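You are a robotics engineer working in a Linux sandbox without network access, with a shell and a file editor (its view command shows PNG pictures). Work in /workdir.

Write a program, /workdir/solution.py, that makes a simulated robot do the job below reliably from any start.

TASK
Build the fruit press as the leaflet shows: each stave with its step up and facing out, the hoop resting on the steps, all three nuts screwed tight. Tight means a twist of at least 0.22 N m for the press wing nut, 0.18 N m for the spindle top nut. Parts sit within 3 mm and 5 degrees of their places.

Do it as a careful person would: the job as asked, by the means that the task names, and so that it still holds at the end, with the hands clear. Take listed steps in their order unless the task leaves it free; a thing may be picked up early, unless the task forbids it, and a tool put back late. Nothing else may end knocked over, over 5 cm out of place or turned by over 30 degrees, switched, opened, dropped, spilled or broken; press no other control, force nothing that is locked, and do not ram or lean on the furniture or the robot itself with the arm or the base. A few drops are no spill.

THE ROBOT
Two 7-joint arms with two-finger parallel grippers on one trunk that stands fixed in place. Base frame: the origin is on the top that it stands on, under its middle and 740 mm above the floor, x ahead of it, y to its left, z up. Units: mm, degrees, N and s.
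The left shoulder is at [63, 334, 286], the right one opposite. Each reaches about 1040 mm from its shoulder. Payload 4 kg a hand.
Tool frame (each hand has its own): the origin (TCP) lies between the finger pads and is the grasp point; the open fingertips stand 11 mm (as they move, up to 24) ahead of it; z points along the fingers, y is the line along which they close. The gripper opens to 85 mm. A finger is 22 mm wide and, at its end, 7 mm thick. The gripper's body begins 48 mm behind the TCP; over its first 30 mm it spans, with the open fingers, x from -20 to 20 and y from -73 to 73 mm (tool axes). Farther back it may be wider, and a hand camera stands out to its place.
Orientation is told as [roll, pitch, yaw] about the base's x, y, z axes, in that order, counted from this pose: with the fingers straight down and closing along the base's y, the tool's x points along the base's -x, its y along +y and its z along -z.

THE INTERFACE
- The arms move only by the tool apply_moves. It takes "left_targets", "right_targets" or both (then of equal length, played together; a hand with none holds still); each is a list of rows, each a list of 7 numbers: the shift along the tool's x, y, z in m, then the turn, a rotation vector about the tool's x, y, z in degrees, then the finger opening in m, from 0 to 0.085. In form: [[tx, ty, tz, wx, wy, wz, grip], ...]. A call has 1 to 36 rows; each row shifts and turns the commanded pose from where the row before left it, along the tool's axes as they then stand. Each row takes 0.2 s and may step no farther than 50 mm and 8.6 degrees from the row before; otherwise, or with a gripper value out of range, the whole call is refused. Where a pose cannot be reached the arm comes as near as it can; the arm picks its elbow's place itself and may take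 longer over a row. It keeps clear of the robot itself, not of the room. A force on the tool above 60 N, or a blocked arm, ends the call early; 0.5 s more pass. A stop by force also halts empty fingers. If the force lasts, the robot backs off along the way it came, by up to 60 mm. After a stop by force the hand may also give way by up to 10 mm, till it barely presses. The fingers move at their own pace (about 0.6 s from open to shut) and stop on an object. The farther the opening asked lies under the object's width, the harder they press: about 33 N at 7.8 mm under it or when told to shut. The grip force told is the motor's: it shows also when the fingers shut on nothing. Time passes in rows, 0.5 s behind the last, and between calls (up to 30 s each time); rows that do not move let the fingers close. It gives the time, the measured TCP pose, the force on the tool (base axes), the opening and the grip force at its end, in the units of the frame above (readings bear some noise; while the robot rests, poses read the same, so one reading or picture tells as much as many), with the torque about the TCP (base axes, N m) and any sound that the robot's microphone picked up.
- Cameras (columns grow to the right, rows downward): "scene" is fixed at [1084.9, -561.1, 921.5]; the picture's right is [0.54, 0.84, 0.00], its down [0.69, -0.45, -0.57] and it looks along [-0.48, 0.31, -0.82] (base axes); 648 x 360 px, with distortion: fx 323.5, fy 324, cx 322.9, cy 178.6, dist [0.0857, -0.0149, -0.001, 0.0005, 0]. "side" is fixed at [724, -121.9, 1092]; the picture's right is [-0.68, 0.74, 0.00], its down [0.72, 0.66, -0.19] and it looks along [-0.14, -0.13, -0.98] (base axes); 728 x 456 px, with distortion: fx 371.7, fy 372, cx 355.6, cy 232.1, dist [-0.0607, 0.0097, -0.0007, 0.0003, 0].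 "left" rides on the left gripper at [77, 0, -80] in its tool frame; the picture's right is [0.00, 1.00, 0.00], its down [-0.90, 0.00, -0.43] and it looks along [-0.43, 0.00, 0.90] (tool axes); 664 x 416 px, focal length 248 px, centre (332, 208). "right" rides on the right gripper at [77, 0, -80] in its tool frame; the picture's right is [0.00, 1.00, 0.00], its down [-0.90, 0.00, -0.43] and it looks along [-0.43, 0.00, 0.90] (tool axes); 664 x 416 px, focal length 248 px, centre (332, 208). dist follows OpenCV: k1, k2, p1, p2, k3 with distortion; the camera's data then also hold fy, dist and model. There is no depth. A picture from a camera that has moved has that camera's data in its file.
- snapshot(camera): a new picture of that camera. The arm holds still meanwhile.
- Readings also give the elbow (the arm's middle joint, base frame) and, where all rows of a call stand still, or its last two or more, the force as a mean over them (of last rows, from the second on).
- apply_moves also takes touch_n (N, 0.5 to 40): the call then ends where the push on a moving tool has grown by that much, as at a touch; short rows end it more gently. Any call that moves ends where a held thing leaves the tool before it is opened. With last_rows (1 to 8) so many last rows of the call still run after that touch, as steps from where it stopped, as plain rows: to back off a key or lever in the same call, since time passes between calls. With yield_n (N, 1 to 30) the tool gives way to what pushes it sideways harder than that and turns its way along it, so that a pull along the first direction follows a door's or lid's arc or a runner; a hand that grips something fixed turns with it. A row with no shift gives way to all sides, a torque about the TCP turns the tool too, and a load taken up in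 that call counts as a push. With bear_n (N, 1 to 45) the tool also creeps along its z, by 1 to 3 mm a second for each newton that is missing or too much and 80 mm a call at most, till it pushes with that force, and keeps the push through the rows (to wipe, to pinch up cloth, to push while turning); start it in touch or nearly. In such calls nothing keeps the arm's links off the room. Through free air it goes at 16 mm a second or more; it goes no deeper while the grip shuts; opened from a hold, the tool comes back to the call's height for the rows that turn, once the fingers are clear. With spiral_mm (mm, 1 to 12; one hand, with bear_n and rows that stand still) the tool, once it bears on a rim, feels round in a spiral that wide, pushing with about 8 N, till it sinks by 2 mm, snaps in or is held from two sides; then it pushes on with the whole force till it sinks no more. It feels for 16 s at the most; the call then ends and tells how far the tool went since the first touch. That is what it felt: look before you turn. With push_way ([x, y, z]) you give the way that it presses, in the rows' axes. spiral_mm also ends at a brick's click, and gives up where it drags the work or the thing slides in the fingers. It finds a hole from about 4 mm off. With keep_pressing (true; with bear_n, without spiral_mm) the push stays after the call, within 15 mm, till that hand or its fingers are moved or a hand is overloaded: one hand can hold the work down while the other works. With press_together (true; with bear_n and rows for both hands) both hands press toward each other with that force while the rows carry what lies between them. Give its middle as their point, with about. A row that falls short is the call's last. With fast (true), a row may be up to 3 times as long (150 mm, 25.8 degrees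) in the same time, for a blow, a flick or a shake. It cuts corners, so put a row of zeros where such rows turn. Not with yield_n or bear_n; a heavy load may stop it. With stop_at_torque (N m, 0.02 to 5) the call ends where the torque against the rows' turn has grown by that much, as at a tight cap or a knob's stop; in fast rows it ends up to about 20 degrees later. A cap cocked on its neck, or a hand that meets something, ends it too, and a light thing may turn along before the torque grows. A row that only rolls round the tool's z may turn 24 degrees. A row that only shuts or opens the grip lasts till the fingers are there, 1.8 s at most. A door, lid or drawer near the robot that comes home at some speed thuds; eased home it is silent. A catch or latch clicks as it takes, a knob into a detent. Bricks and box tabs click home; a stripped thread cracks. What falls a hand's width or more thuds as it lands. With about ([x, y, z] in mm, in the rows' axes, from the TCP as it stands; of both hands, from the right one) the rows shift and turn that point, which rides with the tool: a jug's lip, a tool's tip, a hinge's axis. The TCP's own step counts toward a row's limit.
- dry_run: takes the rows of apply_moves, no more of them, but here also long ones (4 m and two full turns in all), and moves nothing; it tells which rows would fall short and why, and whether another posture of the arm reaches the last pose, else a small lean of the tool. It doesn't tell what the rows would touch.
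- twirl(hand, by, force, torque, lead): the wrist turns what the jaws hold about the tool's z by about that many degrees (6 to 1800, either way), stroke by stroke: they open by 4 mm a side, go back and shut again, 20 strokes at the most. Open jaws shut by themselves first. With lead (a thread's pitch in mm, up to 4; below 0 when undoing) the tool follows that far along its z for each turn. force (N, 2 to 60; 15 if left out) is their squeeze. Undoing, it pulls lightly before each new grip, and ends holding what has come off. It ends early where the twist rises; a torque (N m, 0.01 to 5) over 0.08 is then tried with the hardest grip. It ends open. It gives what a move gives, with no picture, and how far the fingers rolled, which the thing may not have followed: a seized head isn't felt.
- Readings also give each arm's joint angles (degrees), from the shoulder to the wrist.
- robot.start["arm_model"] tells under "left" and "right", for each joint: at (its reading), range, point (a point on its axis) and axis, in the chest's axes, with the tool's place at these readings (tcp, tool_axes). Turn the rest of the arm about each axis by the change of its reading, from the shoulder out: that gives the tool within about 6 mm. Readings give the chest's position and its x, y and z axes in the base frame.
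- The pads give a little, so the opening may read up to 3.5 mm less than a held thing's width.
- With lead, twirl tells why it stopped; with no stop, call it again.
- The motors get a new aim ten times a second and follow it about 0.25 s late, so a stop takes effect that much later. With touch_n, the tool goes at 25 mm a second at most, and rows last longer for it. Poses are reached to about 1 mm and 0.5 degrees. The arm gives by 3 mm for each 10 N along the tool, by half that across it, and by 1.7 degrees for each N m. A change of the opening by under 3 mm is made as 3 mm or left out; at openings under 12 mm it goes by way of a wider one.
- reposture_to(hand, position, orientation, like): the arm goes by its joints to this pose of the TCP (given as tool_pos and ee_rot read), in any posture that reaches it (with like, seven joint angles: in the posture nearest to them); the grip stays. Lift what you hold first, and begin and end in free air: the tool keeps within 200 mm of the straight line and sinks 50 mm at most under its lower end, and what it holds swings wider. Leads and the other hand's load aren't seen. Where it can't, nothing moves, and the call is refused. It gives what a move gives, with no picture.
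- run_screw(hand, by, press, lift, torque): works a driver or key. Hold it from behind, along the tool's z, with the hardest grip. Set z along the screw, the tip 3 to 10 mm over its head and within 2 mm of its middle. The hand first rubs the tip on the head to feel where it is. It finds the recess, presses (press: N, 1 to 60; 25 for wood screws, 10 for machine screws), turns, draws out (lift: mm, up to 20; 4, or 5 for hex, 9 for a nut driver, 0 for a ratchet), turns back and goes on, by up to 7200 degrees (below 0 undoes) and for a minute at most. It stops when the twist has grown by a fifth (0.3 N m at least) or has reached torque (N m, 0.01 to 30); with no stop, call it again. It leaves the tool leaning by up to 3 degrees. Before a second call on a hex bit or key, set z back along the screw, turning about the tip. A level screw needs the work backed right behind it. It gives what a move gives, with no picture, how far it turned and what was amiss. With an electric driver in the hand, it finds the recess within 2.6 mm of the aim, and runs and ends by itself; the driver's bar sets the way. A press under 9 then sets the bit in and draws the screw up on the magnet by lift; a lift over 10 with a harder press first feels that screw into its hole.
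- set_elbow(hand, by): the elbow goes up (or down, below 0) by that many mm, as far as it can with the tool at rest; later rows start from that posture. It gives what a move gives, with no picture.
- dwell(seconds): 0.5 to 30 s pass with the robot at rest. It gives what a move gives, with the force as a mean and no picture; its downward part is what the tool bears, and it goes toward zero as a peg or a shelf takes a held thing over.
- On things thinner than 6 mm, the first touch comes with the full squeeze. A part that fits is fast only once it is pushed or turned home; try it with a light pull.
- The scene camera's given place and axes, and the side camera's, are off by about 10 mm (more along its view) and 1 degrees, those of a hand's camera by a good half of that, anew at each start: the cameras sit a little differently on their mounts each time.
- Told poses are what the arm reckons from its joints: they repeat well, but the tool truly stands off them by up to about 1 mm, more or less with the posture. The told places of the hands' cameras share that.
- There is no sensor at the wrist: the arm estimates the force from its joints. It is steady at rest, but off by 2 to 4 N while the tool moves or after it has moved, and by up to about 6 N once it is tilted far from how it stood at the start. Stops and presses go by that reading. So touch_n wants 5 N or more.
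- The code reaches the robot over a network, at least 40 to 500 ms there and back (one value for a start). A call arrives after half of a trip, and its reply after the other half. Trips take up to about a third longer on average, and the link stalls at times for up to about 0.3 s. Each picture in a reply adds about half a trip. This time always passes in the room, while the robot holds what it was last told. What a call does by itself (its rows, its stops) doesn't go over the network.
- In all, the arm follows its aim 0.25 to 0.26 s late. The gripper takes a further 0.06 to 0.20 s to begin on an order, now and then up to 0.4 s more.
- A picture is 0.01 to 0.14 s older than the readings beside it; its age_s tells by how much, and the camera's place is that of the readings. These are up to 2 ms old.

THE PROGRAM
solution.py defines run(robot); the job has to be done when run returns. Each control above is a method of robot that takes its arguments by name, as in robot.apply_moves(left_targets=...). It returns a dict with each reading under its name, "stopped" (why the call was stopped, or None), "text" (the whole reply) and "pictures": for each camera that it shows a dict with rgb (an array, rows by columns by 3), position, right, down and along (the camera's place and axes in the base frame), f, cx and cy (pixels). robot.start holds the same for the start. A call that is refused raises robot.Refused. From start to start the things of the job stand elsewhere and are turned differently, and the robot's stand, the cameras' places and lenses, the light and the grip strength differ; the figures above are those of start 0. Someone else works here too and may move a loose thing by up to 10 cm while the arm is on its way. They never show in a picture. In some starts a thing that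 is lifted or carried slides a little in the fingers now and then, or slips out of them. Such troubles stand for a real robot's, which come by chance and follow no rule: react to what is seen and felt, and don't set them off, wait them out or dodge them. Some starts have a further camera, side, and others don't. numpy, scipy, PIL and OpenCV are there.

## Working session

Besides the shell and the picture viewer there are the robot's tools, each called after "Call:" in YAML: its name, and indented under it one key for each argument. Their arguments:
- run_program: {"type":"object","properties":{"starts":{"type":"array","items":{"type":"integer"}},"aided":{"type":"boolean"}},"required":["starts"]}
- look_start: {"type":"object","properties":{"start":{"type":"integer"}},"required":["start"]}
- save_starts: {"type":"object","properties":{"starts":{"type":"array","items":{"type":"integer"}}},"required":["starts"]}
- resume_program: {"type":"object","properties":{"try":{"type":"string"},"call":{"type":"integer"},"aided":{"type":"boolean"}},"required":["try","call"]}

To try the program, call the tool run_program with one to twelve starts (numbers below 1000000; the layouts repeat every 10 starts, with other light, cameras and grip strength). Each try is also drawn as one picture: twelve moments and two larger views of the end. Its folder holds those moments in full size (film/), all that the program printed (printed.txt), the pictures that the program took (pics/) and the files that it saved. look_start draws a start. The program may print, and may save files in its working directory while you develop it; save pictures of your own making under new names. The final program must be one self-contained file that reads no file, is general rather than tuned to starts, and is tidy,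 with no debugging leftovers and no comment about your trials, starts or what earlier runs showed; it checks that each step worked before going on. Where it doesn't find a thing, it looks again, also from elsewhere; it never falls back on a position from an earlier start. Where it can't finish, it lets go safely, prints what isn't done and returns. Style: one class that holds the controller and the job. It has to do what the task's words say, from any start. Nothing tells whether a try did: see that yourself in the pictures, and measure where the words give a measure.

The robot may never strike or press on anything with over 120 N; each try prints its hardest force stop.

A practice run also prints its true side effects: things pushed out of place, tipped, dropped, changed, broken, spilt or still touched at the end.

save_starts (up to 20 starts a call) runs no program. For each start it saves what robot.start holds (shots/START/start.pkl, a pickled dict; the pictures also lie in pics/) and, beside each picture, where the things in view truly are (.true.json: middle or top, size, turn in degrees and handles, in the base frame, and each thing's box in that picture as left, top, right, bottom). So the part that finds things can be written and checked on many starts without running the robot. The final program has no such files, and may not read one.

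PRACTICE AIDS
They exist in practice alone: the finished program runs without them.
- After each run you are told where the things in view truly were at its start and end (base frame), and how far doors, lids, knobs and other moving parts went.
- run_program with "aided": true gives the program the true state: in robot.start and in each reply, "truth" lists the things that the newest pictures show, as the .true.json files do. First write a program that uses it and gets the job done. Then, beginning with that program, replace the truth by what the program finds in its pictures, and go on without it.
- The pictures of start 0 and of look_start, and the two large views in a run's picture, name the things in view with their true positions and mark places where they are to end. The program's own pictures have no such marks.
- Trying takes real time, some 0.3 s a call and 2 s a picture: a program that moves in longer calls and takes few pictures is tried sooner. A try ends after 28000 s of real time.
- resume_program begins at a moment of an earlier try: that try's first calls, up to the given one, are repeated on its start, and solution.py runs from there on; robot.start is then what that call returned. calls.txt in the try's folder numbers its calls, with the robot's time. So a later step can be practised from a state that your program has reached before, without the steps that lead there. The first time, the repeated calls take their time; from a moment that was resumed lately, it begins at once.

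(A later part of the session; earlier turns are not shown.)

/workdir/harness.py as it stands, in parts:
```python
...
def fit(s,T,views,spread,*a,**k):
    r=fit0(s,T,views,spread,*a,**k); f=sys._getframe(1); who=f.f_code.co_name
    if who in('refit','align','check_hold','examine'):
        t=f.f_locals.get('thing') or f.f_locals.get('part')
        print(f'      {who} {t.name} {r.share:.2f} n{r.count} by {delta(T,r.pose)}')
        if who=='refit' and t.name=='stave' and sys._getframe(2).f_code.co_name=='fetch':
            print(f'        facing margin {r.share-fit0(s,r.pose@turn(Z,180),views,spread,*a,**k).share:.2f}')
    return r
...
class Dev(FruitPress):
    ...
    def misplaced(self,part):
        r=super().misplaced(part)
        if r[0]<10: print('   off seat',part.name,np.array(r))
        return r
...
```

Call:
run_program:
  starts: [30,31,35,39]

```text
start 30: the program ran to its end; ended at 1565 s after 608 calls; force stops 0; side effects: none; picture: runs/020_start30/film.png
truly, at the start (base frame, mm): fruit press base middle [559.0, -186.0, 102.0], turned 5.0 degrees; slotted foot ring middle [828.0, -163.0, 17.0], turned 3.0 degrees; oak press stave middle [161.0, -260.0, 59.0], turned 0.0 degrees; oak press stave middle [213.0, -260.0, 59.0], turned 0.0 degrees; oak press stave middle [265.0, -260.0, 59.0], turned 0.0 degrees; oak press stave middle [317.0, -260.0, 59.0], turned 0.0 degrees; oak press stave middle [369.0, -260.0, 59.0], turned 0.0 degrees; oak press stave middle [161.0, -190.0, 59.0], turned 0.0 degrees; oak press stave middle [213.0, -190.0, 59.0], turned 0.0 degrees; oak press stave middle [265.0, -190.0, 59.0], turned 0.0 degrees; oak press stave middle [317.0, -190.0, 59.0], turned 0.0 degrees; oak press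 stave middle [369.0, -190.0, 59.0], turned 0.0 degrees; press basket hoop middle [776.0, -316.0, 21.0], turned 3.0 degrees; pressing plunger middle [931.0, -268.0, 54.0], turned 3.0 degrees; press beam with spindle middle [265.0, -118.0, 75.0], turned 0.0 degrees; press turning bar middle [265.0, -335.0, 24.0], turned 0.0 degrees
truly, at the end (base frame, mm): fruit press base middle [559.0, -186.0, 102.0], turned 5.0 degrees; slotted foot ring middle [557.0, -176.0, 39.0], turned -175.0 degrees; oak press stave middle [603.0, -156.0, 81.0], turned 113.0 degrees; oak press stave middle [562.0, -226.0, 81.0], turned 5.0 degrees; oak press stave middle [511.0, -195.0, 81.0], turned -67.0 degrees; oak press stave middle [583.0, -133.0, 81.0], turned 149.0 degrees; oak press stave middle [532.0, -219.0, 81.0], turned -31.0 degrees; oak press stave middle [509.0, -164.0, 81.0], turned -103.0 degrees; oak press stave middle [553.0, -126.0, 81.0], turned -175.0 degrees; oak press stave middle [525.0, -138.0, 81.0], turned -139.0 degrees; oak press stave middle [590.0, -213.0, 81.0], turned 41.0 degrees; oak press stave middle [606.0, -187.0, 81.0], turned 77.0 degrees; press basket hoop middle [558.0, -175.0, 131.0], turned -12.0 degrees; pressing plunger middle [558.0, -174.0, 76.0], turned -128.0 degrees; press beam with spindle middle [558.0, -175.0, 192.0], turned -175.0 degrees; press turning bar middle [265.0, -334.0, 24.0], turned 0.0 degrees
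Setback with the ring: the fingers did not get hold of it.
Setback with the ring: the fingers did not get hold of it.
Setback with the wing nut: the fingers did not get hold of it.
Setback with the wing nut: the arm was stopped on its way.
Setback with the wing nut: no grip brings it to its place.
Setback with the wing nut: no grip brings it to its place.
Setback with the wing nut: no grip brings it to its place.
Setback with the wing nut: no grip brings it to its place.
Setback with the wing nut: no grip brings it to its place.
Setback with the wing nut: no grip brings it to its place.
Setback with the wing nut: no grip brings it to its place.
Setback with the wing nut: no grip brings it to its place.
Setback with the wing nut: no grip brings it to its place.
Setback with the wing nut: no grip brings it to its place.
Giving up: the wing nut would not go in.
Not in place: wing nut, bar, top nut.

start 31: the program ran to its end; ended at 3253 s after 1172 calls; force stops 0; side effects: none; picture: runs/020_start31/film.png
truly, at the start (base frame, mm): fruit press base middle [559.0, -176.0, 102.0], turned 3.0 degrees; slotted foot ring middle [835.0, -156.0, 17.0], turned -2.0 degrees; oak press stave middle [161.0, -260.0, 59.0], turned 0.0 degrees; oak press stave middle [213.0, -260.0, 59.0], turned 0.0 degrees; oak press stave middle [265.0, -260.0, 59.0], turned 0.0 degrees; oak press stave middle [317.0, -260.0, 59.0], turned 0.0 degrees; oak press stave middle [369.0, -260.0, 59.0], turned 0.0 degrees; oak press stave middle [161.0, -190.0, 59.0], turned 0.0 degrees; oak press stave middle [213.0, -190.0, 59.0], turned 0.0 degrees; oak press stave middle [265.0, -190.0, 59.0], turned 0.0 degrees; oak press stave middle [317.0, -190.0, 59.0],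 turned 0.0 degrees; oak press stave middle [369.0, -190.0, 59.0], turned 0.0 degrees; press basket hoop middle [789.0, -335.0, 21.0], turned 160.0 degrees; pressing plunger middle [929.0, -269.0, 54.0], turned -2.0 degrees; press beam with spindle middle [265.0, -118.0, 75.0], turned 0.0 degrees; press turning bar middle [197.0, -352.0, 14.0], turned -9.0 degrees
truly, at the end (base frame, mm): fruit press base middle [559.0, -176.0, 102.0], turned 3.0 degrees; slotted foot ring middle [560.0, -166.0, 39.0], turned -177.0 degrees; oak press stave middle [606.0, -148.0, 81.0], turned 111.0 degrees; oak press stave middle [562.0, -216.0, 81.0], turned 3.0 degrees; oak press stave middle [513.0, -184.0, 81.0], turned -69.0 degrees; oak press stave middle [532.0, -208.0, 81.0], turned -33.0 degrees; oak press stave middle [587.0, -124.0, 81.0], turned 147.0 degrees; oak press stave middle [511.0, -153.0, 81.0], turned -105.0 degrees; oak press stave middle [557.0, -116.0, 81.0], turned -177.0 degrees; oak press stave middle [528.0, -127.0, 81.0], turned -141.0 degrees; oak press stave middle [591.0, -205.0, 81.0], turned 38.0 degrees; oak press stave middle [608.0, -179.0, 81.0], turned 75.0 degrees; press basket hoop middle [560.0, -165.0, 131.0], turned 123.0 degrees; pressing plunger middle [561.0, -166.0, 76.0], turned -40.0 degrees; press beam with spindle middle [560.0, -166.0, 192.0], turned 3.0 degrees; press turning bar middle [197.0, -352.0, 14.0], turned -9.0 degrees
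Setback with the ring: the fingers did not get hold of it.
Setback with the ring: the fingers did not get hold of it.
Setback with the ring: the fingers did not get hold of it.
Setback with the ring: the fingers did not get hold of it.
Setback with the ring: the fingers did not get hold of it.
Setback with the wing nut: no grip brings it to its place.
Setback with the wing nut: it is nowhere to be seen.
Setback with the wing nut: it is nowhere to be seen.
Setback with the wing nut: it is not where it was seen.
Leaving out a picture: found no clear way for the hand.
Setback with the wing nut: no grip brings it to its place.
Setback with the wing nut: it is nowhere to be seen.
Setback with the wing nut: it is nowhere to be seen.
Setback with the wing nut: it is nowhere to be seen.
Setback with the wing nut: it is nowhere to be seen.
Setback with the wing nut: it is not where it was seen.
Setback with the wing nut: it is nowhere to be seen.
Setback with the wing nut: it is nowhere to be seen.
Leaving out a picture: found no clear way for the hand.
Setback with the wing nut: it is nowhere to be seen.
Giving up: the wing nut would not go in.
Not in place: wing nut, bar, top nut.

start 35: the program ran to its end; ended at 1125 s after 418 calls; force stops 0; side effects: none; picture: runs/020_start35/film.png
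truly, at the start (base frame, mm): fruit press base middle [550.0, -180.0, 102.0], turned 0.0 degrees; slotted foot ring middle [825.0, -156.0, 17.0], turned 0.0 degrees; oak press stave middle [166.0, -255.0, 59.0], turned -1.0 degrees; oak press stave middle [218.0, -256.0, 59.0], turned -1.0 degrees; oak press stave middle [270.0, -257.0, 59.0], turned -1.0 degrees; oak press stave middle [322.0, -258.0, 59.0], turned -1.0 degrees; oak press stave middle [374.0, -259.0, 59.0], turned -1.0 degrees; oak press stave middle [167.0, -185.0, 59.0], turned -1.0 degrees; oak press stave middle [219.0, -186.0, 59.0], turned -1.0 degrees; oak press stave middle [271.0, -187.0, 59.0], turned -1.0 degrees; oak press stave middle [323.0, -188.0, 59.0], turned -1.0 degrees; oak press stave middle [375.0, -189.0, 59.0], turned -1.0 degrees; press basket hoop middle [683.0, -353.0, 18.0], turned 169.0 degrees; pressing plunger middle [827.0, -276.0, 54.0], turned -81.0 degrees; press beam with spindle middle [272.0, -115.0, 75.0], turned -1.0 degrees; press turning bar middle [323.0, -390.0, 14.0], turned 158.0 degrees
truly, at the end (base frame, mm): fruit press base middle [550.0, -180.0, 102.0], turned 0.0 degrees; slotted foot ring middle [551.0, -169.0, 39.0], turned -180.0 degrees; oak press stave middle [598.0, -153.0, 81.0], turned 108.0 degrees; oak press stave middle [551.0, -219.0, 81.0], turned 0.0 degrees; oak press stave middle [503.0, -185.0, 81.0], turned -71.0 degrees; oak press stave middle [580.0, -128.0, 81.0], turned 144.0 degrees; oak press stave middle [522.0, -210.0, 81.0], turned -35.0 degrees; oak press stave middle [503.0, -154.0, 81.0], turned -107.0 degrees; oak press stave middle [550.0, -119.0, 81.0], turned -180.0 degrees; oak press stave middle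 [521.0, -128.0, 81.0], turned -144.0 degrees; oak press stave middle [581.0, -209.0, 81.0], turned 36.0 degrees; oak press stave middle [598.0, -184.0, 81.0], turned 72.0 degrees; press basket hoop middle [552.0, -168.0, 131.0], turned -71.0 degrees; pressing plunger middle [552.0, -168.0, 76.0], turned -61.0 degrees; press beam with spindle middle [551.0, -169.0, 192.0], turned -180.0 degrees; press turning bar middle [323.0, -390.0, 14.0], turned 158.0 degrees
Setback with the ring: the fingers did not get hold of it.
Setback with the ring: the fingers did not get hold of it.
Setback with the ring: the fingers did not get hold of it.
Setback with the ring: it did not come up with the hand.
Setback with the stave: it slipped out of the fingers.
Setback with the wing nut: the hand was stopped on its way.
Setback with the wing nut: the hand was stopped on its way.
Setback with the wing nut: the hand was stopped on its way.
Setback with the wing nut: the hand was stopped on its way.
Setback with the wing nut: the hand was stopped on its way.
Setback with the wing nut: the hand was stopped on its way.
Setback with the wing nut: the hand was stopped on its way.
Setback with the wing nut: the hand was stopped on its way.
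Setback with the wing nut: the hand was stopped on its way.
Setback with the wing nut: the hand was stopped on its way.
Setback with the wing nut: the hand was stopped on its way.
Setback with the wing nut: the hand was stopped on its way.
Giving up: the wing nut would not go in.
Not in place: wing nut, wing nut, bar, top nut.

start 39: the program ran to its end; ended at 645 s after 284 calls; force stops 0; side effects: none; picture: runs/020_start39/film.png
truly, at the start (base frame, mm): fruit press base middle [374.0, 122.0, 102.0], turned 44.0 degrees; slotted foot ring middle [552.0, 332.0, 17.0], turned 45.0 degrees; oak press stave middle [151.0, -218.0, 59.0], turned 46.0 degrees; oak press stave middle [188.0, -180.0, 59.0], turned 46.0 degrees; oak press stave middle [224.0, -143.0, 59.0], turned 46.0 degrees; oak press stave middle [260.0, -106.0, 59.0], turned 46.0 degrees; oak press stave middle [297.0, -69.0, 59.0], turned 46.0 degrees; oak press stave middle [101.0, -169.0, 59.0], turned 46.0 degrees; oak press stave middle [137.0, -132.0, 59.0], turned 46.0 degrees; oak press stave middle [174.0, -94.0, 59.0], turned 46.0 degrees; oak press stave middle [210.0, -57.0, 59.0], turned 46.0 degrees; oak press stave middle [246.0, -20.0, 59.0], turned 46.0 degrees; press basket hoop middle [616.0, 183.0, 21.0], turned 45.0 degrees; pressing plunger middle [747.0, 371.0, 51.0], turned 47.0 degrees; press beam with spindle middle [122.0, -44.0, 75.0], turned 46.0 degrees; press turning bar middle [298.0, -217.0, 14.0], turned 56.0 degrees
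truly, at the end (base frame, mm): fruit press base middle [374.0, 122.0, 102.0], turned 44.0 degrees; slotted foot ring middle [366.0, 131.0, 39.0], turned 44.0 degrees; oak press stave middle [151.0, -218.0, 59.0], turned 46.0 degrees; oak press stave middle [389.0, 175.0, 81.0], turned 152.0 degrees; oak press stave middle [224.0, -143.0, 59.0], turned 46.0 degrees; oak press stave middle [260.0, -106.0, 59.0], turned 46.0 degrees; oak press stave middle [297.0, -69.0, 59.0], turned 46.0 degrees; oak press stave middle [101.0, -169.0, 59.0], turned 46.0 degrees; oak press stave middle [331.0, 167.0, 81.0], turned -136.0 degrees; oak press stave middle [174.0, -94.0, 59.0], turned 46.0 degrees; oak press stave middle [516.0, 9.0, 6.0], turned 119.0 degrees; oak press stave middle [251.0, -15.0, 60.0], turned 46.0 degrees; press basket hoop middle [616.0, 183.0, 21.0], turned 45.0 degrees; pressing plunger middle [747.0, 371.0, 51.0], turned 47.0 degrees; press beam with spindle middle [122.0, -44.0, 75.0], turned 46.0 degrees; press turning bar middle [298.0, -217.0, 14.0], turned 56.0 degrees
Setback with the stave: it does not go into its place.
Setback with the stave: the hand was stopped on its way.
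Setback with the stave: no grip brings it to its place.
Setback with the stave: it is not where it was seen.
Setback with the stave: no grip brings it to its place.
Setback with the stave: found no clear way for the hand.
Setback with the stave: found no clear way for the hand.
Setback with the stave: found no clear way for the hand.
Setback with the stave: found no clear way for the hand.
Setback with the stave: found no clear way for the hand.
Setback with the stave: found no clear way for the hand.
Setback with the stave: found no clear way for the hand.
Giving up: the stave would not go in.
Not in place: stave, stave, stave, stave, stave, stave, stave, stave, hoop, plunger, beam, wing nut, wing nut, bar, top nut.
```

```bash
cd /workdir
cat > lg.sh <<'E'
#!/bin/bash
# lg.sh RUN START [sed range] [width]
sed -n "${3:-1,\$}p" /workdir/runs/$(printf %03d $1)_start$2/log.txt | sed -e 's/stopped in row \([0-9]*\).*got/touch row \1/' -e "s/{'[a-z]*_targets': //" -e 's/  */ /g' -e 's/\[ /[/g' -e 's/ \]/]/g' | cut -c1-${4:-200}
E
for s in 30 31 35 39; do grep -n "====" runs/020_start$s/log.txt | awk 'NR<=2||NR>=11'; done; ./lg.sh 20 30 | sed -n '/==== ring/,/==== stave/p' | head -70
```

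```text
61:==== ring: call 24, t56.2, real 112 s, cpu 36 s, 199 MB
134:==== stave: call 68, t165.6, real 220 s, cpu 57 s, 199 MB
640:==== stave: call 350, t582.4, real 769 s, cpu 83 s, 199 MB
673:==== hoop: call 366, t615.7, real 805 s, cpu 85 s, 199 MB
711:==== plunger: call 387, t647.3, real 842 s, cpu 89 s, 199 MB
784:==== beam: call 428, t735.8, real 941 s, cpu 106 s, 199 MB
816:==== wing nut: call 444, t763.3, real 973 s, cpu 108 s, 199 MB
949:==== wing nut: call 534, t1083.5, real 1530 s, cpu 185 s, 285 MB
1098:==== end 1565.3 real 2845 cpu 1145
63:==== ring: call 22, t59.1, real 119 s, cpu 42 s, 198 MB
196:==== stave: call 106, t284.4, real 326 s, cpu 80 s, 198 MB
501:==== stave: call 259, t616.6, real 696 s, cpu 103 s, 198 MB
545:==== hoop: call 283, t666.3, real 761 s, cpu 105 s, 198 MB
584:==== plunger: call 304, t707.3, real 802 s, cpu 109 s, 198 MB
649:==== beam: call 343, t800.0, real 896 s, cpu 119 s, 198 MB
682:==== wing nut: call 359, t829.6, real 932 s, cpu 121 s, 198 MB
1097:==== wing nut: call 605, t1680.0, real 2375 s, cpu 402 s, 263 MB
2144:==== end 3252.6 real 3910 cpu 818
67:==== ring: call 23, t48.4, real 113 s, cpu 42 s, 199 MB
179:==== stave: call 93, t217.3, real 279 s, cpu 74 s, 199 MB
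572:==== stave: call 306, t569.8, real 720 s, cpu 98 s, 199 MB
607:==== hoop: call 323, t604.5, real 758 s, cpu 100 s, 199 MB
647:==== plunger: call 344, t636.2, real 794 s, cpu 104 s, 199 MB
711:==== beam: call 382, t706.6, real 868 s, cpu 115 s, 199 MB
743:==== wing nut: call 399, t740.5, real 908 s, cpu 118 s, 199 MB
805:==== end 1125.0 real 1549 cpu 506
75:==== ring: call 22, t46.3, real 120 s, cpu 48 s, 199 MB
117:==== stave: call 47, t132.9, real 206 s, cpu 65 s, 199 MB
==== ring: call 24, t56.2, real 112 s, cpu 36 s, 199 MB
#25 t89.1 r peek.travel 11 at [782.8 -124.2 173.2] [-7.2 23.3 117.3] F [3.6 -0.9 -1.4] Tz -0.05 gap 85.1 0.1 J [22 67 -14 24 36 83 -91]
#26 snap v008
#27 t91.9 r peek.travel 9 at [799. -212.4 174.1] [0.1 -16.6 59.8] F [-1.8 -2.2 -0.5] Tz -0.19 gap 85.1 0.1 J [-1 67 -24 22 8 82 -128]
#28 snap v009
 examine ring 0.80 n1277 by [-0.6, 0.4, 0.0] [0.0, 0.2, 0.1]
 match ring near [828, -164, 20] 20t 0.80 n1276 [827.4, -163.2, 8.0] rpy [0.0, 0.2, 3.1] 0.8s
EXAMINED ring True [827.4, -163.2, 8.0] rpy [0.0, 0.0, 3.1]
PLAN ring right final True score -0.7 w22 grip [19.3, 47.9, 30.9] rpy [-0.0, 10.0, -18.0] tilt 10->10 to [557.2, -174.9, 30.0] rpy [0.0, 0.0, 4.8] 3.1s
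#29 t97.4 r travel.set_fingers 1 at [799.4 -212.7 174.8] [0. -16.5 59.9] F [-2. -2.1 -0.4] Tz -0.25 gap 40.7 0.0 J [0 67 -24 22 8 82 -128]
#30 t101.1 r fetch.travel 14 at [811. -212.7 93.5] [-0.2 9.8 165.1] F [1.6 -2. 1.4] Tz -0.07 gap 40.7 0.0 J [6 73 -25 22 29 78 -31]
#31 snap v010
 refit ring 0.80 n552 by [0.5, 0.2, 0.1] [0.1, 0.2, -0.1]
#32 t104.1 r fetch.grasp 4 10 at [810.9 -211.9 37.9] [-0.2 9.8 165.1] F [0.6 -1.4 -0.4] Tz 0.05 gap 40.7 0.0 J [6 75 -24 27 29 72 -33]
#33 t105.3 r squeeze.set_fingers 1 at [811. -212. 38.2] [-0.1 9.9 165.] F [0.8 -1.9 -0.4] Tz 0.03 gap 25.2 43.1 J [6 75 -24 27 29 72 -33]
#34 t106.5 r grasp.set_fingers 1 at [810.9 -211.9 38.2] [-0.1 9.9 165.1] F [0.5 -1.4 -0.4] Tz 0.06 gap 40.7 0.0 J [6 75 -24 27 29 72 -33]
#35 t107.5 r grasp.rise 2 at [810.8 -212.2 83.5] [-0.1 9.9 165.1] F [0.6 -1.1 -0.7] Tz -0.1 gap 40.7 0.0 J [6 73 -24 24 28 77 -32]
Setback with the ring: the fingers did not get hold of it.
#36 t108.8 r peek.travel 3 at [793.1 -144.6 179.1] [7.2 15.4 -177.7] F [1.3 -3.2 -1.1] Tz 0.08 gap 40.7 0.1 J [14 64 -25 28 35 79 -25]
#37 t110.0 r travel.set_fingers 1 at [793.1 -143.8 179.7] [7.1 15.4 -177.7] F [1.4 -2.8 -1.7] Tz 0.05 gap 85.1 0.0 J [14 64 -25 28 35 79 -25]
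#38 snap v011
#39 t112.2 r peek.travel 6 at [789.1 -198.7 175.7] [-18.8 7.2 143.6] F [0.2 -1.7 -1.3] Tz -0.02 gap 85.1 0.0 J [-5 57 -32 49 22 61 -53]
#40 snap v012
 examine ring 0.77 n1252 by [-0.7, 0.1, -0.5] [0.2, 0.0, 0.6]
 match ring near [828, -163, 20] 20t 0.77 n1252 [827.3, -162.9, 7.5] rpy [0.3, 0.2, 3.6] 0.8s
EXAMINED ring True [827.3, -163.0, 8.0] rpy [-0.0, -0.0, -176.4]
PLAN ring right final True score -1.0 w22 grip [19.6, 47.8, 32.9] rpy [-0.0, 10.0, -18.0] tilt 10->10 to [557.2, -174.9, 30.0] rpy [0.0, 0.0, 4.8] 3.2s
#41 t117.7 r travel.set_fingers 1 at [789. -199.8 175.6] [-18.8 7.3 143.6] F [2.1 -1.6 -1.4] Tz 0.01 gap 40.0 0.0 J [-5 57 -32 49 22 61 -53]
#42 t119.3 r fetch.travel 4 at [810.2 -211.1 94.4] [-0.1 9.9 165.4] F [2.1 -1.5 0.5] Tz -0.01 gap 40.0 0.0 J [6 73 -26 23 30 78 -31]
#43 snap v013
 refit ring 0.80 n552 by [-0.1, 0.3, 0.1] [0.0, 0.1, -0.0]
#44 t122.3 r fetch.grasp 4 10 at [810.6 -211.3 39.6] [-0.1 9.9 165.4] F [0.7 -2.3 1.5] Tz 0.1 gap 40.0 0.0 J [6 75 -25 28 30 72 -33]
#45 t123.3 r squeeze.set_fingers 1 at [810.7 -211.4 39.8] [-0.1 9.9 165.3] F [1.3 -3. 1.5] Tz 0.05 gap 25.2 43.3 J [6 75 -25 27 30 72 -33]
#46 t124.3 r grasp.set_fingers 1 at [810.6 -211.3 39.8] [-0.1 9.9 165.3] F [0.2 -2. 1.5] Tz 0.09 gap 40.3 0.0 J [6 75 -25 27 30 72 -33]
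#47 t125.3 r grasp.rise 2 at [810.5 -211.8 85.3] [-0.1 9.9 165.3] F [2. -1.3 -1.] Tz -0.03 gap 40.3 0.1 J [6 73 -25 24 29 77 -32]
Setback with the ring: the fingers did not get hold of it.
#48 t126.8 r peek.travel 3 at [792.1 -143.6 179.8] [7.1 15.5 -177.7] F [0.7 -1.4 -0.7] Tz 0.02 gap 40.3 0.0 J [14 63 -23 29 33 78 -25]
#49 t128.2 r travel.set_fingers 1 at [792.1 -143.6 179.3] [7.1 15.5 -177.7] F [1. -1.7 -1.] Tz 0.03 gap 85.1 0.1 J [14 64 -23 29 33 78 -25]
#50 snap v014
#51 t130.6 r peek.travel 6 at [788.5 -200. 175.8] [-18.7 7. 143.6] F [0.3 -1.9 0.5] Tz 0.05 gap 85.1 0.0 J [-4 57 -31 48 20 61 -52]
#52 snap v015
 examine ring 0.82 n1252 by [-0.3, 0.1, -0.4] [0.1, -0.0, 0.2]
 match ring near [827, -163, 20] 20t 0.82 n1262 [827.0, -162.6, 7.7] rpy [0.1, 0.1, 3.7] 0.8s
EXAMINED ring True [827.0, -162.6, 8.0] rpy [-0.0, -0.0, -176.3]
PLAN ring right final True score -1.0 w22 grip [-17.8, 48.7, 30.3] rpy [0.0, -18.0, -153.0] tilt 18->18 to [557.2, -174.9, 30.0] rpy [0.0, 0.0, 4.8] 3.1s
#53 t135.9 r travel.set_fingers 1 at [788.5 -199.9 175.5] [-18.7 7. 143.6] F [0.4 -1.7 0.3] Tz 0.05 gap 39.6 0.1 J [-4 57 -31 48 20 61 -52]
#54 t139.5 r fetch.travel 15 at [847.8 -209.9 92.8] [-0.1 -18.2 30.6] F [0.6 -2.1 -1.4] Tz -0.03 gap 39.6 0.1 J [4 71 -9 27 1 66 -155]
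#55 snap v016
 refit ring 0.68 n632 by [-0.6, -0.0, -0.1] [-0.1, 0.0, 0.0]
#56 t142.6 r fetch.grasp 4 10 at [847.2 -209.7 36.6] [-0.2 -18.2 30.8] F [-0.9 -3.1 -0.3] Tz 0.19 gap 39.6 0.0 J [4 74 -8 31 0 59 -154]
#57 t143.8 r squeeze.set_fingers 1 at [846.9 -210.1 37.3] [-0.3 -17.9 30.8] F [-1.3 -1. -0.2] Tz -0.01 gap 24.4 43.0 J [4 74 -8 30 0 60 -155]
#58 t144.9 r advance.fetch 2 at [846.9 -209.8 67.] [-0.2 -17.9 30.8] F [-1.1 -0.1 -3.4] Tz -0.09 gap 24.4 43.5 J [4 72 -8 29 0 63 -155]
#59 snap v017
 check_hold ring 0.64 n475 by [-0.6, -0.8, -0.1] [0.3, -0.1, 0.6]
#60 t152.5 r fit_in.travel 32 at [535.6 -128.8 248.7] [-0.5 -17.8 -149.] F [2.1 -2.2 -3.2] Tz -0.26 gap 24.4 43.1 J [11 49 -34 51 23 103 -6]
#61 snap v018
 check_hold ring 0.74 n469 by [0.1, -0.1, 0.4] [-0.2, -0.1, 0.1]
 refit base 0.69 n322 by [0.5, -0.3, 0.0] [0.0, 0.0, -0.0]
 align ring 0.74 n177 by [-0.1, 0.2, 0.0] [0.0, 0.0, 0.0]
#62 t153.9 r advance.fit_in 2 at [535.4 -128.4 239.5] [-0.5 -17.8 -149.] F [1.2 -0.6 -2.6] Tz -0.17 gap 24.4 42.7 J [11 49 -34 52 23 102 -6]
#63 snap v019
 check_hold ring 0.73 n470 by [-0.0, 0.2, 0.3] [-0.0, -0.0, -0.0]
 refit base 0.69 n305 by [-0.1, -0.1, 0.0] [0.0, 0.0, 0.0]
 align ring 0.77 n164 by [-0.0, 0.1, 0.0] [0.0, 0.0, -0.0]
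#64 t155.1 r lower.lower 1 at [535.9 -129. 234.1] [-0.5 -17.8 -149.] F [-0.6 -0.1 -2.2] Tz -0.1 gap 24.4 42.8 J [11 50 -34 53 23 101 -6]
#65 t163.0 r lower.lower 9 12 at [535.3 -128.8 59.4] [-0.7 -17.6 -148.8] F [0.6 -3.5 4.7] Tz -0.06 gap 24.4 42.9 J [10 60 -31 67 27 79 -10]
LOWERED ring True calls 2 [-0.7, -0.0, -0.0] [0.2, -0.0, -0.2]
#66 t164.4 r let_go.set_fingers 1 at [535.4 -128.7 59.5] [-0.6 -17.6 -148.8] F [1.2 -2.5 0.2] Tz -0.16 gap 39.6 0.0 J [10 60 -31 67 27 79 -10]
#67 t165.6 r let_go.rise 3 at [536. -128.6 112.3] [-0.7 -17.5 -148.8] F [1.2 -2.9 -0.5] Tz -0.41 gap 39.6 0.0 J [10 56 -32 64 25 84 -9]
#68 snap v020
```

```bash
cd /workdir && for s in 30 31 35 39; do echo "-- $s"; grep -E "LOWERED|LANDED|facing|slid|off seat" runs/020_start$s/log.txt | uniq | awk '{printf "%s | ", $0} /off seat/{print ""}' | sed -e 's/  */ /g' -e 's/LOWERED //g' -e 's/facing margin/fm/g' -e 's/off seat//g' -e 's/stave //g' | cut -c1-230; done
```

```text
-- 30
ring True calls 2 [-0.7, -0.0, -0.0] [0.2, -0.0, -0.2] |  ring [0.7 0.4 0.3] | 
 fm 0.14 | slid? 0.66 in tool [-0.7, 0.6, 5.4] [-0.2, -3.2, 0.3] | slid? 0.66 in tool [6.0, -0.3, 3.6] [0.1, 8.2, -0.4] | True calls 2 [0.6, 0.2, -0.1] [0.0, -0.3, 0.1] |  [ 0.6 -0.5 0.3] | 
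 fm 0.05 | slid? 0.67 in tool [-3.0, -0.3, 6.2] [0.0, 1.0, -0.4] | True calls 2 [0.2, -0.5, -3.3] [0.0, 0.0, -0.3] |  [ 0.3 -0.1 0.1] | 
 fm 0.08 | slid? 0.77 in tool [-4.4, 0.2, 9.5] [-0.2, -4.1, 0.4] | True calls 20 [-1.4, -4.2, -2.4] [-0.1, -0.1, -0.1] |  [ 0.5 -0.3 0.1] | 
 fm 0.07 | True calls 2 [0.2, -0.8, -0.3] [0.0, -0.1, 0.1] |  [0.1 0.1 0. ] | 
 fm 0.05 | slid? 0.79 in tool [-2.4, 0.2, 5.9] [-0.6, 0.6, -0.2] | True calls 2 [-0.1, -1.1, -3.2] [0.0, 0.1, 0.3] |  [ 1.3 -0.3 0.4] | 
 fm 0.12 | True calls 2 [0.2, -0.1, -0.1] [0.3, -0.2, -0.4] |  [ 0.6 -0.3 0.5] | 
 fm 0.07 | slid? 0.74 in tool [-3.8, 0.2, 8.7] [-0.2, -3.3, -0.1] | False calls 29 [1.5, 0.2, 11.1] [0.3, -0.1, -0.0] | True calls 18 [-4.8, -0.7, -2.4] [0.2, -0.3, -0.3] |  [ 0.5 -0.4 0.2] | 
 fm -0.04 | slid? 0.61 in tool [-4.7, 0.2, 12.0] [-0.0, -0.4, -0.1] | slid? 0.47 in tool [3.7, 0.2, -10.8] [-0.3, -2.8, -0.1] | False calls 29 [-1.8, -0.6, 17.1] [0.2, -0.2, -0.1] | True calls 28 [-1.5, 1.2, -0.9] [0.7, -0.2, 0.1]
 fm 0.07 | True calls 2 [0.3, 0.1, 0.0] [0.1, 0.2, 0.1] |  [ 0.5 -0.1 0.3] | 
 fm 0.01 | slid? 0.66 in tool [0.4, -0.2, 7.3] [0.5, 3.9, -0.0] | True calls 2 [0.1, 0.6, 0.1] [-0.2, 0.1, 0.1] |  [ 0.3 -0.1 0.1] | 
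hoop True calls 2 [-0.0, 0.4, -0.4] [-0.1, 0.2, -0.1] |  hoop [ 0.6 -0.3 0.3] | 
 slid? 0.58 in tool [-3.1, -0.1, -4.6] [-0.0, -2.8, -0.0] | plunger True calls 2 [0.1, 0.6, 0.3] [0.2, -0.1, 0.2] |  plunger [0.8 0.7 0.5] | 
 slid? 0.70 in tool [-0.9, 0.6, 1.8] [-0.6, 0.3, -0.2] | beam True calls 2 [0.5, -0.0, -1.1] [0.0, -0.1, 0.0] |  beam [ 0.5 -1. 0.3] | 
 slid? 0.56 in tool [-2.6, -0.2, 4.0] [0.6, -1.9, -0.9] | LANDED wing nut True calls 2 [-0.0, -0.3, 7.5] [-0.0, -0.1, -0.0] |  wing nut [1.1 1.2 0. ] | 
-- 31
 slid? 0.36 in tool [-2.2, 0.4, 2.2] [-0.5, -0.2, -0.2] | slid? 0.61 in tool [0.4, 0.7, 1.6] [0.8, 2.2, -2.9] | ring True calls 2 [0.2, -0.4, -0.5] [0.1, -0.2, -0.1] |  ring [0.4 0. 0.2] | 
 fm 0.18 | slid? 0.60 in tool [-10.0, 0.3, 8.9] [-0.3, -4.1, 0.3] | slid? 0.75 in tool [9.4, -0.3, -6.0] [0.4, 4.8, -0.2] | True calls 2 [1.0, -1.7, -2.1] [-0.1, -0.2, 0.2] |  [ 1. -0.5 0.8] | 
 fm 0.03 | True calls 2 [-0.1, 0.2, -0.0] [-0.1, -0.0, 0.1] |  [ 0.7 -0.1 0.2] | 
 fm 0.12 | slid? 0.71 in tool [0.7, -0.3, -1.0] [0.1, -3.5, -0.1] | True calls 2 [-0.1, -0.1, -0.1] [-0.1, 0.0, -0.0] |  [ 0.4 -0.2 0.2] | 
 fm 0.13 | slid? 0.80 in tool [-2.7, 0.4, 6.0] [-0.3, -0.2, -0.0] | True calls 2 [-0.2, -0.5, 0.2] [-0.3, -0.0, -0.1] |  [0.7 0. 0.1] | 
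 fm 0.12 | slid? 0.73 in tool [-10.6, -1.0, 5.7] [0.9, -4.1, -0.1] | True calls 2 [-0.2, 0.1, -0.1] [0.1, 0.3, 0.2] |  [ 0.7 -0.1 0.5] | 
 fm 0.09 | True calls 2 [0.5, -0.3, -0.4] [-0.2, 0.0, -0.0] |  [ 0.6 -0.4 0.4] | 
 fm 0.10 | True calls 2 [0.3, -0.3, -0.4] [-0.1, 0.1, -0.1] |  [ 0.6 -0.2 0.5] | 
 fm 0.06 | slid? 0.68 in tool [-5.3, 0.2, 7.8] [0.0, -3.5, 0.2] | slid? 0.70 in tool [-0.3, 0.1, 4.4] [0.2, 0.9, 0.2] | True calls 2 [0.4, 0.4, -2.7] [0.5, 0.0, -0.1] |  [ 1. -0.2 0.6] | 
 fm 0.09 | slid? 0.74 in tool [-2.0, -0.7, 4.5] [0.2, 0.5, -0.1] | True calls 2 [-0.3, 0.5, -0.4] [0.3, 0.5, -0.2] |  [ 0.1 -0.1 0.3] | 
 fm 0.06 | True calls 10 [0.9, 1.2, -0.2] [-0.0, -0.0, 0.0] |  [ 0.4 -0.1 0.5] | 
 slid? 0.63 in tool [-0.3, -0.6, 3.0] [0.5, -0.2, 0.0] | hoop True calls 2 [0.7, -0.3, -1.8] [-0.1, 0.1, -0.1] |  hoop [ 0.7 -1.1 0.4] | 
plunger True calls 2 [0.8, -1.2, 0.3] [0.1, -0.1, -0.4] |  plunger [0.4 0.6 1. ] | 
 slid? 0.67 in tool [-0.6, -0.0, 2.7] [-0.1, -2.0, -0.1] | slid? 0.69 in tool [0.5, -0.0, -1.4] [0.2, 2.2, 0.2] | beam True calls 2 [0.5, -1.2, -1.4] [-0.1, -0.1, -0.3] |  beam [ 0.6 -1. 0.2] | 
 slid? 0.52 in tool [4.2, -0.1, -5.6] [-0.0, -3.9, -0.0] | LANDED wing nut True calls 2 [-0.2, 0.3, 7.1] [-0.0, -0.2, 0.0] |  wing nut [ 0.5 -0.6 0. ] | 
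  wing nut [ 0.6 -0.8 0. ] | 
  wing nut [ 0.6 -0.1 0. ] | 
 slid? 0.62 in tool [-3.1, 0.1, 5.2] [-0.5, -2.3, 0.6] | slid? 0.70 in tool [-2.8, 0.4, 2.3] [-0.4, -3.3, 0.2] | LANDED wing nut False calls 8 [-0.1, -1.3, 14.0] [-0.1, 0.2, -0.2] | LANDED wing nut True calls 4 [0.2, -1.0, 13.0] [
  wing nut [ 1.1 -0.1 0. ] | 
-- 35
ring True calls 2 [0.2, -0.6, 0.3] [-0.1, -0.1, 0.0] |  ring [0.3 0.2 0.3] | 
 fm 0.14 | slid? 0.53 in tool [-19.6, 0.0, 17.1] [-0.3, -19.3, -0.2] | True calls 2 [-0.1, -0.3, 0.2] [-0.1, 0.0, 0.1] |  [ 0.7 -0.3 0.2] | 
 fm 0.05 | fm 0.09 | True calls 2 [-0.3, 0.1, 0.1] [-0.2, -0.2, -0.3] |  [ 0.3 -0.3 0.2] | 
 fm 0.03 | True calls 2 [0.1, -0.1, -0.3] [0.1, -0.0, -0.1] |  [ 0.5 -0.4 0.3] | 
 fm -0.04 | True calls 2 [-0.1, 0.7, 0.2] [0.0, -0.1, 0.4] |  [ 0.2 -0. 0. ] | 
 fm 0.02 | slid? 0.74 in tool [-2.6, 0.1, 7.4] [-0.4, 0.8, -0.0] | True calls 10 [-2.3, -1.4, -2.1] [-0.5, 0.1, 0.4] |  [ 0.9 -0.2 0.5] | 
 fm 0.05 | slid? 0.74 in tool [-0.0, 0.6, 4.5] [0.1, 0.7, 0.3] | slid? 0.76 in tool [-1.4, -0.3, 3.3] [0.1, -1.0, 0.0] | True calls 16 [0.7, 0.7, -1.7] [-0.1, 0.3, -0.0] |  [ 0.6 -0.2 0.1] | 
 fm 0.10 | True calls 14 [-0.5, 0.9, -0.7] [-0.2, -0.1, 0.0] |  [ 0.6 -0.2 0. ] | 
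 fm 0.10 | True calls 18 [-0.0, 0.5, -0.2] [-0.2, -0.0, 0.0] |  [ 0.3 -0.3 0.1] | 
 fm 0.07 | True calls 2 [1.5, -0.0, -0.1] [-0.0, -0.2, 0.0] |  [ 0.3 -0.1 0.2] | 
 fm 0.08 | slid? 0.83 in tool [-2.4, 0.0, 4.5] [-0.0, 0.3, -0.3] | slid? 0.78 in tool [-0.7, 0.6, 6.0] [-0.2, 0.9, 0.4] | True calls 2 [1.1, 0.1, -1.6] [-0.0, -0.1, -0.3] |  [ 0.4 -0.2 0.4] | 
 slid? 0.57 in tool [-0.4, 0.6, 3.0] [0.9, -0.8, 0.0] | slid? 0.59 in tool [0.5, -0.4, -0.2] [0.8, -0.6, 0.1] | hoop True calls 2 [2.3, 0.3, -1.8] [-0.1, -0.1, -0.2] |  hoop [ 1.6 -0.5 0.7] | 
plunger True calls 2 [0.0, 0.1, -0.0] [-0.2, -0.1, 0.0] |  plunger [0.7 0.6 0.2] | 
beam True calls 2 [-0.0, -0.3, 0.1] [-0.2, -0.0, -0.3] |  beam [ 0.9 -0.3 0.1] | 
-- 39
ring True calls 2 [-0.3, 0.3, -0.7] [0.1, 0.1, -0.1] |  ring [ 0.5 -0.4 0.5] | 
 fm 0.12 | slid? 0.54 in tool [0.9, 0.6, -0.6] [-0.4, -2.2, -0.2] | True calls 2 [0.8, 0.4, -0.2] [0.0, -0.1, 0.2] |  [0.5 0.1 0.4] | 
 fm 0.12 | slid? 0.70 in tool [-1.9, -0.4, 3.0] [0.1, 0.1, -0.5] | True calls 2 [0.2, 0.1, -2.1] [-0.1, -0.2, 0.1] |  [ 0.2 -0.3 0.1] | 
 fm 0.06 | slid? 0.66 in tool [-1.1, -0.0, 6.0] [0.1, -0.5, -0.1] | False calls 29 [3.2, 2.6, 14.4] [0.1, -0.1, 0.0] | slid? 0.73 in tool [8.1, 0.3, -2.3] [-0.2, 4.7, 0.3] | False calls 29 [3.2, 0.6, 9.4] [0.2, -0.2, -0.0] | slid?
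```

```bash
cd /workdir && ./lg.sh 20 35 | sed -n '/==== ring/,/==== stave/p' | grep -B4 -A12 "did not come up" | cut -c1-260; ./lg.sh 20 35 | grep -B14 -A40 "slipped out" | cut -c1-170
```

```text
#68 t168.9 r fetch.grasp 4 10 at [842. -201.4 36.4] [0. -18. 35.6] F [1.7 -0.9 1.9] Tz 0.19 gap 40.3 0.0 J [8 73 12 31 -23 62 -143]
#69 t170.0 r squeeze.set_fingers 1 at [842.6 -201.5 38.] [-0.3 -18. 35.7] F [0.3 -1.1 2.1] Tz 0.18 gap 20.9 29.4 J [9 73 12 31 -23 62 -143]
#70 t171.2 r advance.fetch 2 at [843. -201.3 67.7] [0. -18. 35.6] F [2.6 -1.1 0.6] Tz 0.07 gap 10.4 0.0 J [8 72 12 29 -23 65 -144] 
 >> ['stopped in row 2 (right hand): the held thing left the tool; the commanded pose is now the measured one']
Setback with the ring: it did not come up with the hand.
#71 t172.5 r let_go.set_fingers 1 at [842.9 -201.1 67.5] [0. -18. 35.6] F [2.7 -1.2 0.6] Tz 0.08 gap 40.3 0.1 J [8 72 12 29 -23 65 -144]
#72 t173.5 r let_go.rise 2 at [842.5 -202.2 98.2] [0. -18. 35.5] F [2.3 0. -0.1] Tz 0.05 gap 40.3 0.0 J [8 70 13 27 -22 69 -144]
#73 t176.9 r peek.travel 12 at [776.1 -126.7 177.6] [-8.5 19.5 117.3] F [0. 1.4 1.9] Tz 0.02 gap 40.3 0.1 J [27 62 16 32 4 76 -83]
#74 t178.2 r travel.set_fingers 1 at [776.1 -126.9 176.9] [-8.4 19.5 117.2] F [0.1 1.3 1.5] Tz 0.02 gap 84.7 0.1 J [27 62 16 31 4 76 -83]
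#75 snap v020
#76 t181.1 r peek.travel 5 at [798.6 -214.1 171.8] [-14.8 -13.3 114.2] F [1.4 -0.3 1.6] Tz -0.05 gap 84.7 0.1 J [1 65 -2 26 -16 81 -68]
#77 snap v021
 examine ring 0.81 n1291 by [0.5, -2.9, -0.1] [0.3, 0.0, -0.3]
 match ring near [819, -155, 20] 20t 0.82 n1291 [819.2, -158.2, 8.0] rpy [0.3, 0.1, -0.7] 0.8s
EXAMINED ring True [819.2, -158.2, 8.0] rpy [-0.0, -0.0, -0.7]
PLAN ring right final True score -1.0 w22 grip [-25.2, 45.3, 30.3] rpy [0.0, -18.0, -144.0] tilt 18->18 to [549.2, -169.3, 30.0] rpy [0.0, 0.0, 0.0] 3.2s
#78 t187.4 r travel.set_fingers 1 at [798.6 -215.2 171.7] [-14.8 -13.3 114.1] F [1.5 0.3 1.2] Tz 0.12 gap 40.3 0.0 J [1 65 -2 26 -16 81 -68]
 off seat stave [0.7 -0.3 0.2]
==== stave: call 109, t249.7, real 311 s, cpu 76 s, 199 MB
PLAN stave right final True score 2.8 w12 grip [0.3, 0.0, 82.5] rpy [0.0, 8.0, 0.0] tilt 8->8 to [549.6, -119.1, 30.0] rpy [0.0, 0.0, -179.8] 1.2s
#110 t252.6 r fetch.travel 1 at [594.4 -149.1 170.6] [0.2 -31.4 -71.6] F [-0.2 0.3 0.9] Tz -0.1 gap 24.1 0.0 J [25 48 -19 70 44 81 55]
#111 t254.2 r fetch.travel 2 at [595. -148.8 250.1] [0.3 -31.2 -71.5] F [-1.2 -0.4 1.6] Tz 0.32 gap 24.1 0.1 J [25 44 -20 62 42 90 62]
#112 t258.1 r fetch.travel 15 at [217.9 -186.6 145.1] [-0.3 8.1 -1.3] F [-0.2 -1.5 1.2] Tz 0.03 gap 24.1 0.1 J [-7 13 -48 134 6 44 132]
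#113 snap v032
 refit rack 0.54 n676 by [-0.1, 0.2, 0.0] [0.0, 0.0, 0.1]
 refit stave 0.62 n100 by [-0.2, 0.1, -0.0] [0.1, 0.1, -0.1]
 facing margin 0.05
#114 t261.3 r fetch.grasp 4 10 at [218.1 -186. 89.6] [-0.2 8. -0.8] F [0.1 -0.8 1.3] Tz 0.01 gap 24.1 0.0 J [4 23 -40 139 18 30 121]
#115 t262.6 r squeeze.set_fingers 1 at [218.1 -186. 89.6] [-0.2 8. -0.8] F [0.1 -0.8 1.4] Tz 0.0 gap 11.9 30.9 J [4 23 -40 139 18 30 121]
#116 t263.6 r advance.fetch 2 at [217.9 -186.1 119.9] [-0.2 8.1 -0.8] F [0.4 -1.7 0.2] Tz 0.3 gap 11.9 0.2 J [-3 18 -46 136 12 38 127]
#117 snap v033
Setback with the stave: it slipped out of the fingers.
#118 t264.9 r let_go.set_fingers 1 at [217.9 -185.9 119.7] [-0.2 8.1 -0.8] F [0.4 -1.5 0.8] Tz 0.24 gap 24.1 0.1 J [-2 18 -46 136 12 38 127]
#119 t266.0 r let_go.rise 2 at [218.1 -185.4 150.3] [-0.2 7.9 -0.8] F [0.1 -1.8 -0.6] Tz 0.1 gap 24.1 0.1 J [-8 12 -50 133 6 45 133]
#120 t268.6 r peek.travel 8 at [255. -233.5 168.] [-4.5 26.4 -61.6] F [0.3 -1.1 0.2] Tz 0.04 gap 24.1 0.1 J [-33 16 -36 130 -15 54 127]
#121 t269.9 r travel.set_fingers 1 at [254.9 -233.4 168.] [-4.5 26.3 -61.5] F [-0.4 -1.5 -0.4] Tz -0.02 gap 85.3 0.0 J [-33 16 -36 130 -15 54 127]
#122 snap v034
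#123 t273.0 r peek.travel 9 at [223.4 -163.9 181.6] [-10.4 -0.3 -3.5] F [0.5 -1.7 1.] Tz 0.02 gap 85.3 0.2 J [7 12 -53 126 18 57 105]
#124 snap v035
 examine stave 0.58 n260 by [0.6, -0.3, -0.7] [-0.2, -0.4, -1.4]
 match stave near [218, -186, 59] 48t 0.57 n268 [218.1, -186.6, 6.9] rpy [-0.3, -0.1, -2.3] 0.4s
EXAMINED stave True [218.2, -186.3, 8.0] rpy [-0.0, -0.0, -2.2]
PLAN stave right final True score 2.7 w12 grip [0.3, 0.0, 82.5] rpy [0.0, 8.0, 0.0] tilt 8->8 to [549.6, -119.1, 30.0] rpy [0.0, 0.0, -179.8] 1.2s
#125 t276.4 r travel.set_fingers 1 at [223.4 -164.2 181.4] [-10.3 -0.2 -3.7] F [0.5 -1.8 1.1] Tz 0.04 gap 24.4 0.0 J [7 12 -53 126 18 57 105]
#126 t279.6 r fetch.travel 11 at [217.4 -186. 144.7] [-0.2 8.2 -2.2] F [-0.3 -1.2 0.4] Tz 0.13 gap 24.4 0.0 J [3 11 -36 134 2 43 137]
#127 snap v036
 refit stave 0.68 n106 by [-0.1, 0.4, -0.0] [0.1, 0.1, 1.6]
 facing margin 0.09
#128 t282.8 r fetch.grasp 4 10 at [217.6 -186.2 89.4] [-0.2 8.2 -0.6] F [1. 0.2 2.4] Tz 0.19 gap 24.4 0.1 J [10 21 -31 139 11 30 129]
#129 t284.1 r squeeze.set_fingers 1 at [217.7 -186.1 89.6] [0.1 8. -0.6] F [1.6 -0.2 2.1] Tz 0.13 gap 11.9 31.1 J [10 21 -32 139 11 29 129]
#130 t285.1 r advance.fetch 2 at [217.7 -186.4 120.6] [0.1 7.9 -0.6] F [0. -0.1 -0.4] Tz 0.19 gap 11.9 30.8 J [5 15 -36 137 6 37 134]
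#131 snap v037
 check_hold stave 0.74 n54 by [0.6, 0.1, -0.0] [0.0, -0.3, 0.2]
#132 t292.5 r fit_in.travel 31 at [549.4 -118.5 220.9] [0.2 8.2 -179.9] F [0.3 -1. 3.] Tz 0.14 gap 11.9 31.0 J [17 30 -13 84 12 60 -34]
#133 snap v038
 check_hold stave 0.73 n56 by [-1.1, -0.1, 0.0] [-0.1, 0.5, -0.0]
 refit base 0.68 n1055 by [-0.4, -0.1, 0.0] [0.0, 0.0, 0.2]
 align stave 0.80 n241 by [-0.1, 0.1, 0.0] [0.0, 0.0, -0.1]
#134 t294.9 r advance.fit_in 6 at [549. -119. 136.3] [0. 8.8 -180.] F [-0.2 0.2 2.] Tz 0.21 gap 11.9 30.9 J [18 35 -11 92 15 46 -37]
#135 snap v039
 check_hold stave 0.71 n56 by [-0.2, 0.1, -0.0] [-0.0, -0.2, 0.0]
 refit base 0.53 n857 by [0.3, -0.2, 0.0] [0.0, 0.0, 0.3]
 align stave 0.63 n170 by [-0.2, 0.2, 0.0] [0.0, 0.0, -0.1]
#136 t296.2 r lower.lower 1 at [549.6 -118.9 131.4] [0. 8.8 -180.] F [0.4 -0.6 1.6] Tz 0.3 gap 11.9 30.0 J [18 36 -11 92 15 45 -37]
#137 t298.0 r lower.lower 2 12 at [549.9 -118.8 111.7] [0. 8.7 -179.9] F [-0.1 0. 7.5] Tz 0.22 gap 11.9 30.3 J [19 38 -10 94 15 43 -37]
LOWERED stave True calls 2 [-0.3, 0.1, 0.1] [-0.2, -0.2, -0.3]
#138 t299.6 r let_go.set_fingers 1 at [549.7 -118.9 111.6] [0. 8.8 -179.9] F [0.7 0.7 2.8] Tz 0.21 gap 24.1 0.1 J [19 38 -10 94 15 42 -37]
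#139 t300.9 r let_go.rise 3 at [549.4 -118.5 165.] [0. 8.8 -179.9] F [0.9 -0.1 0.5] Tz -0.1 gap 24.1 0.1 J [18 33 -12 90 14 50 -35]
#140 snap v040
 refit stave 0.74 n95 by [-0.0, -0.4, -0.3] [-0.1, 0.2, 0.0]
 off seat stave [0.3 -0.3 0.2]
 off seat stave [0.3 -0.3 0.2]
```

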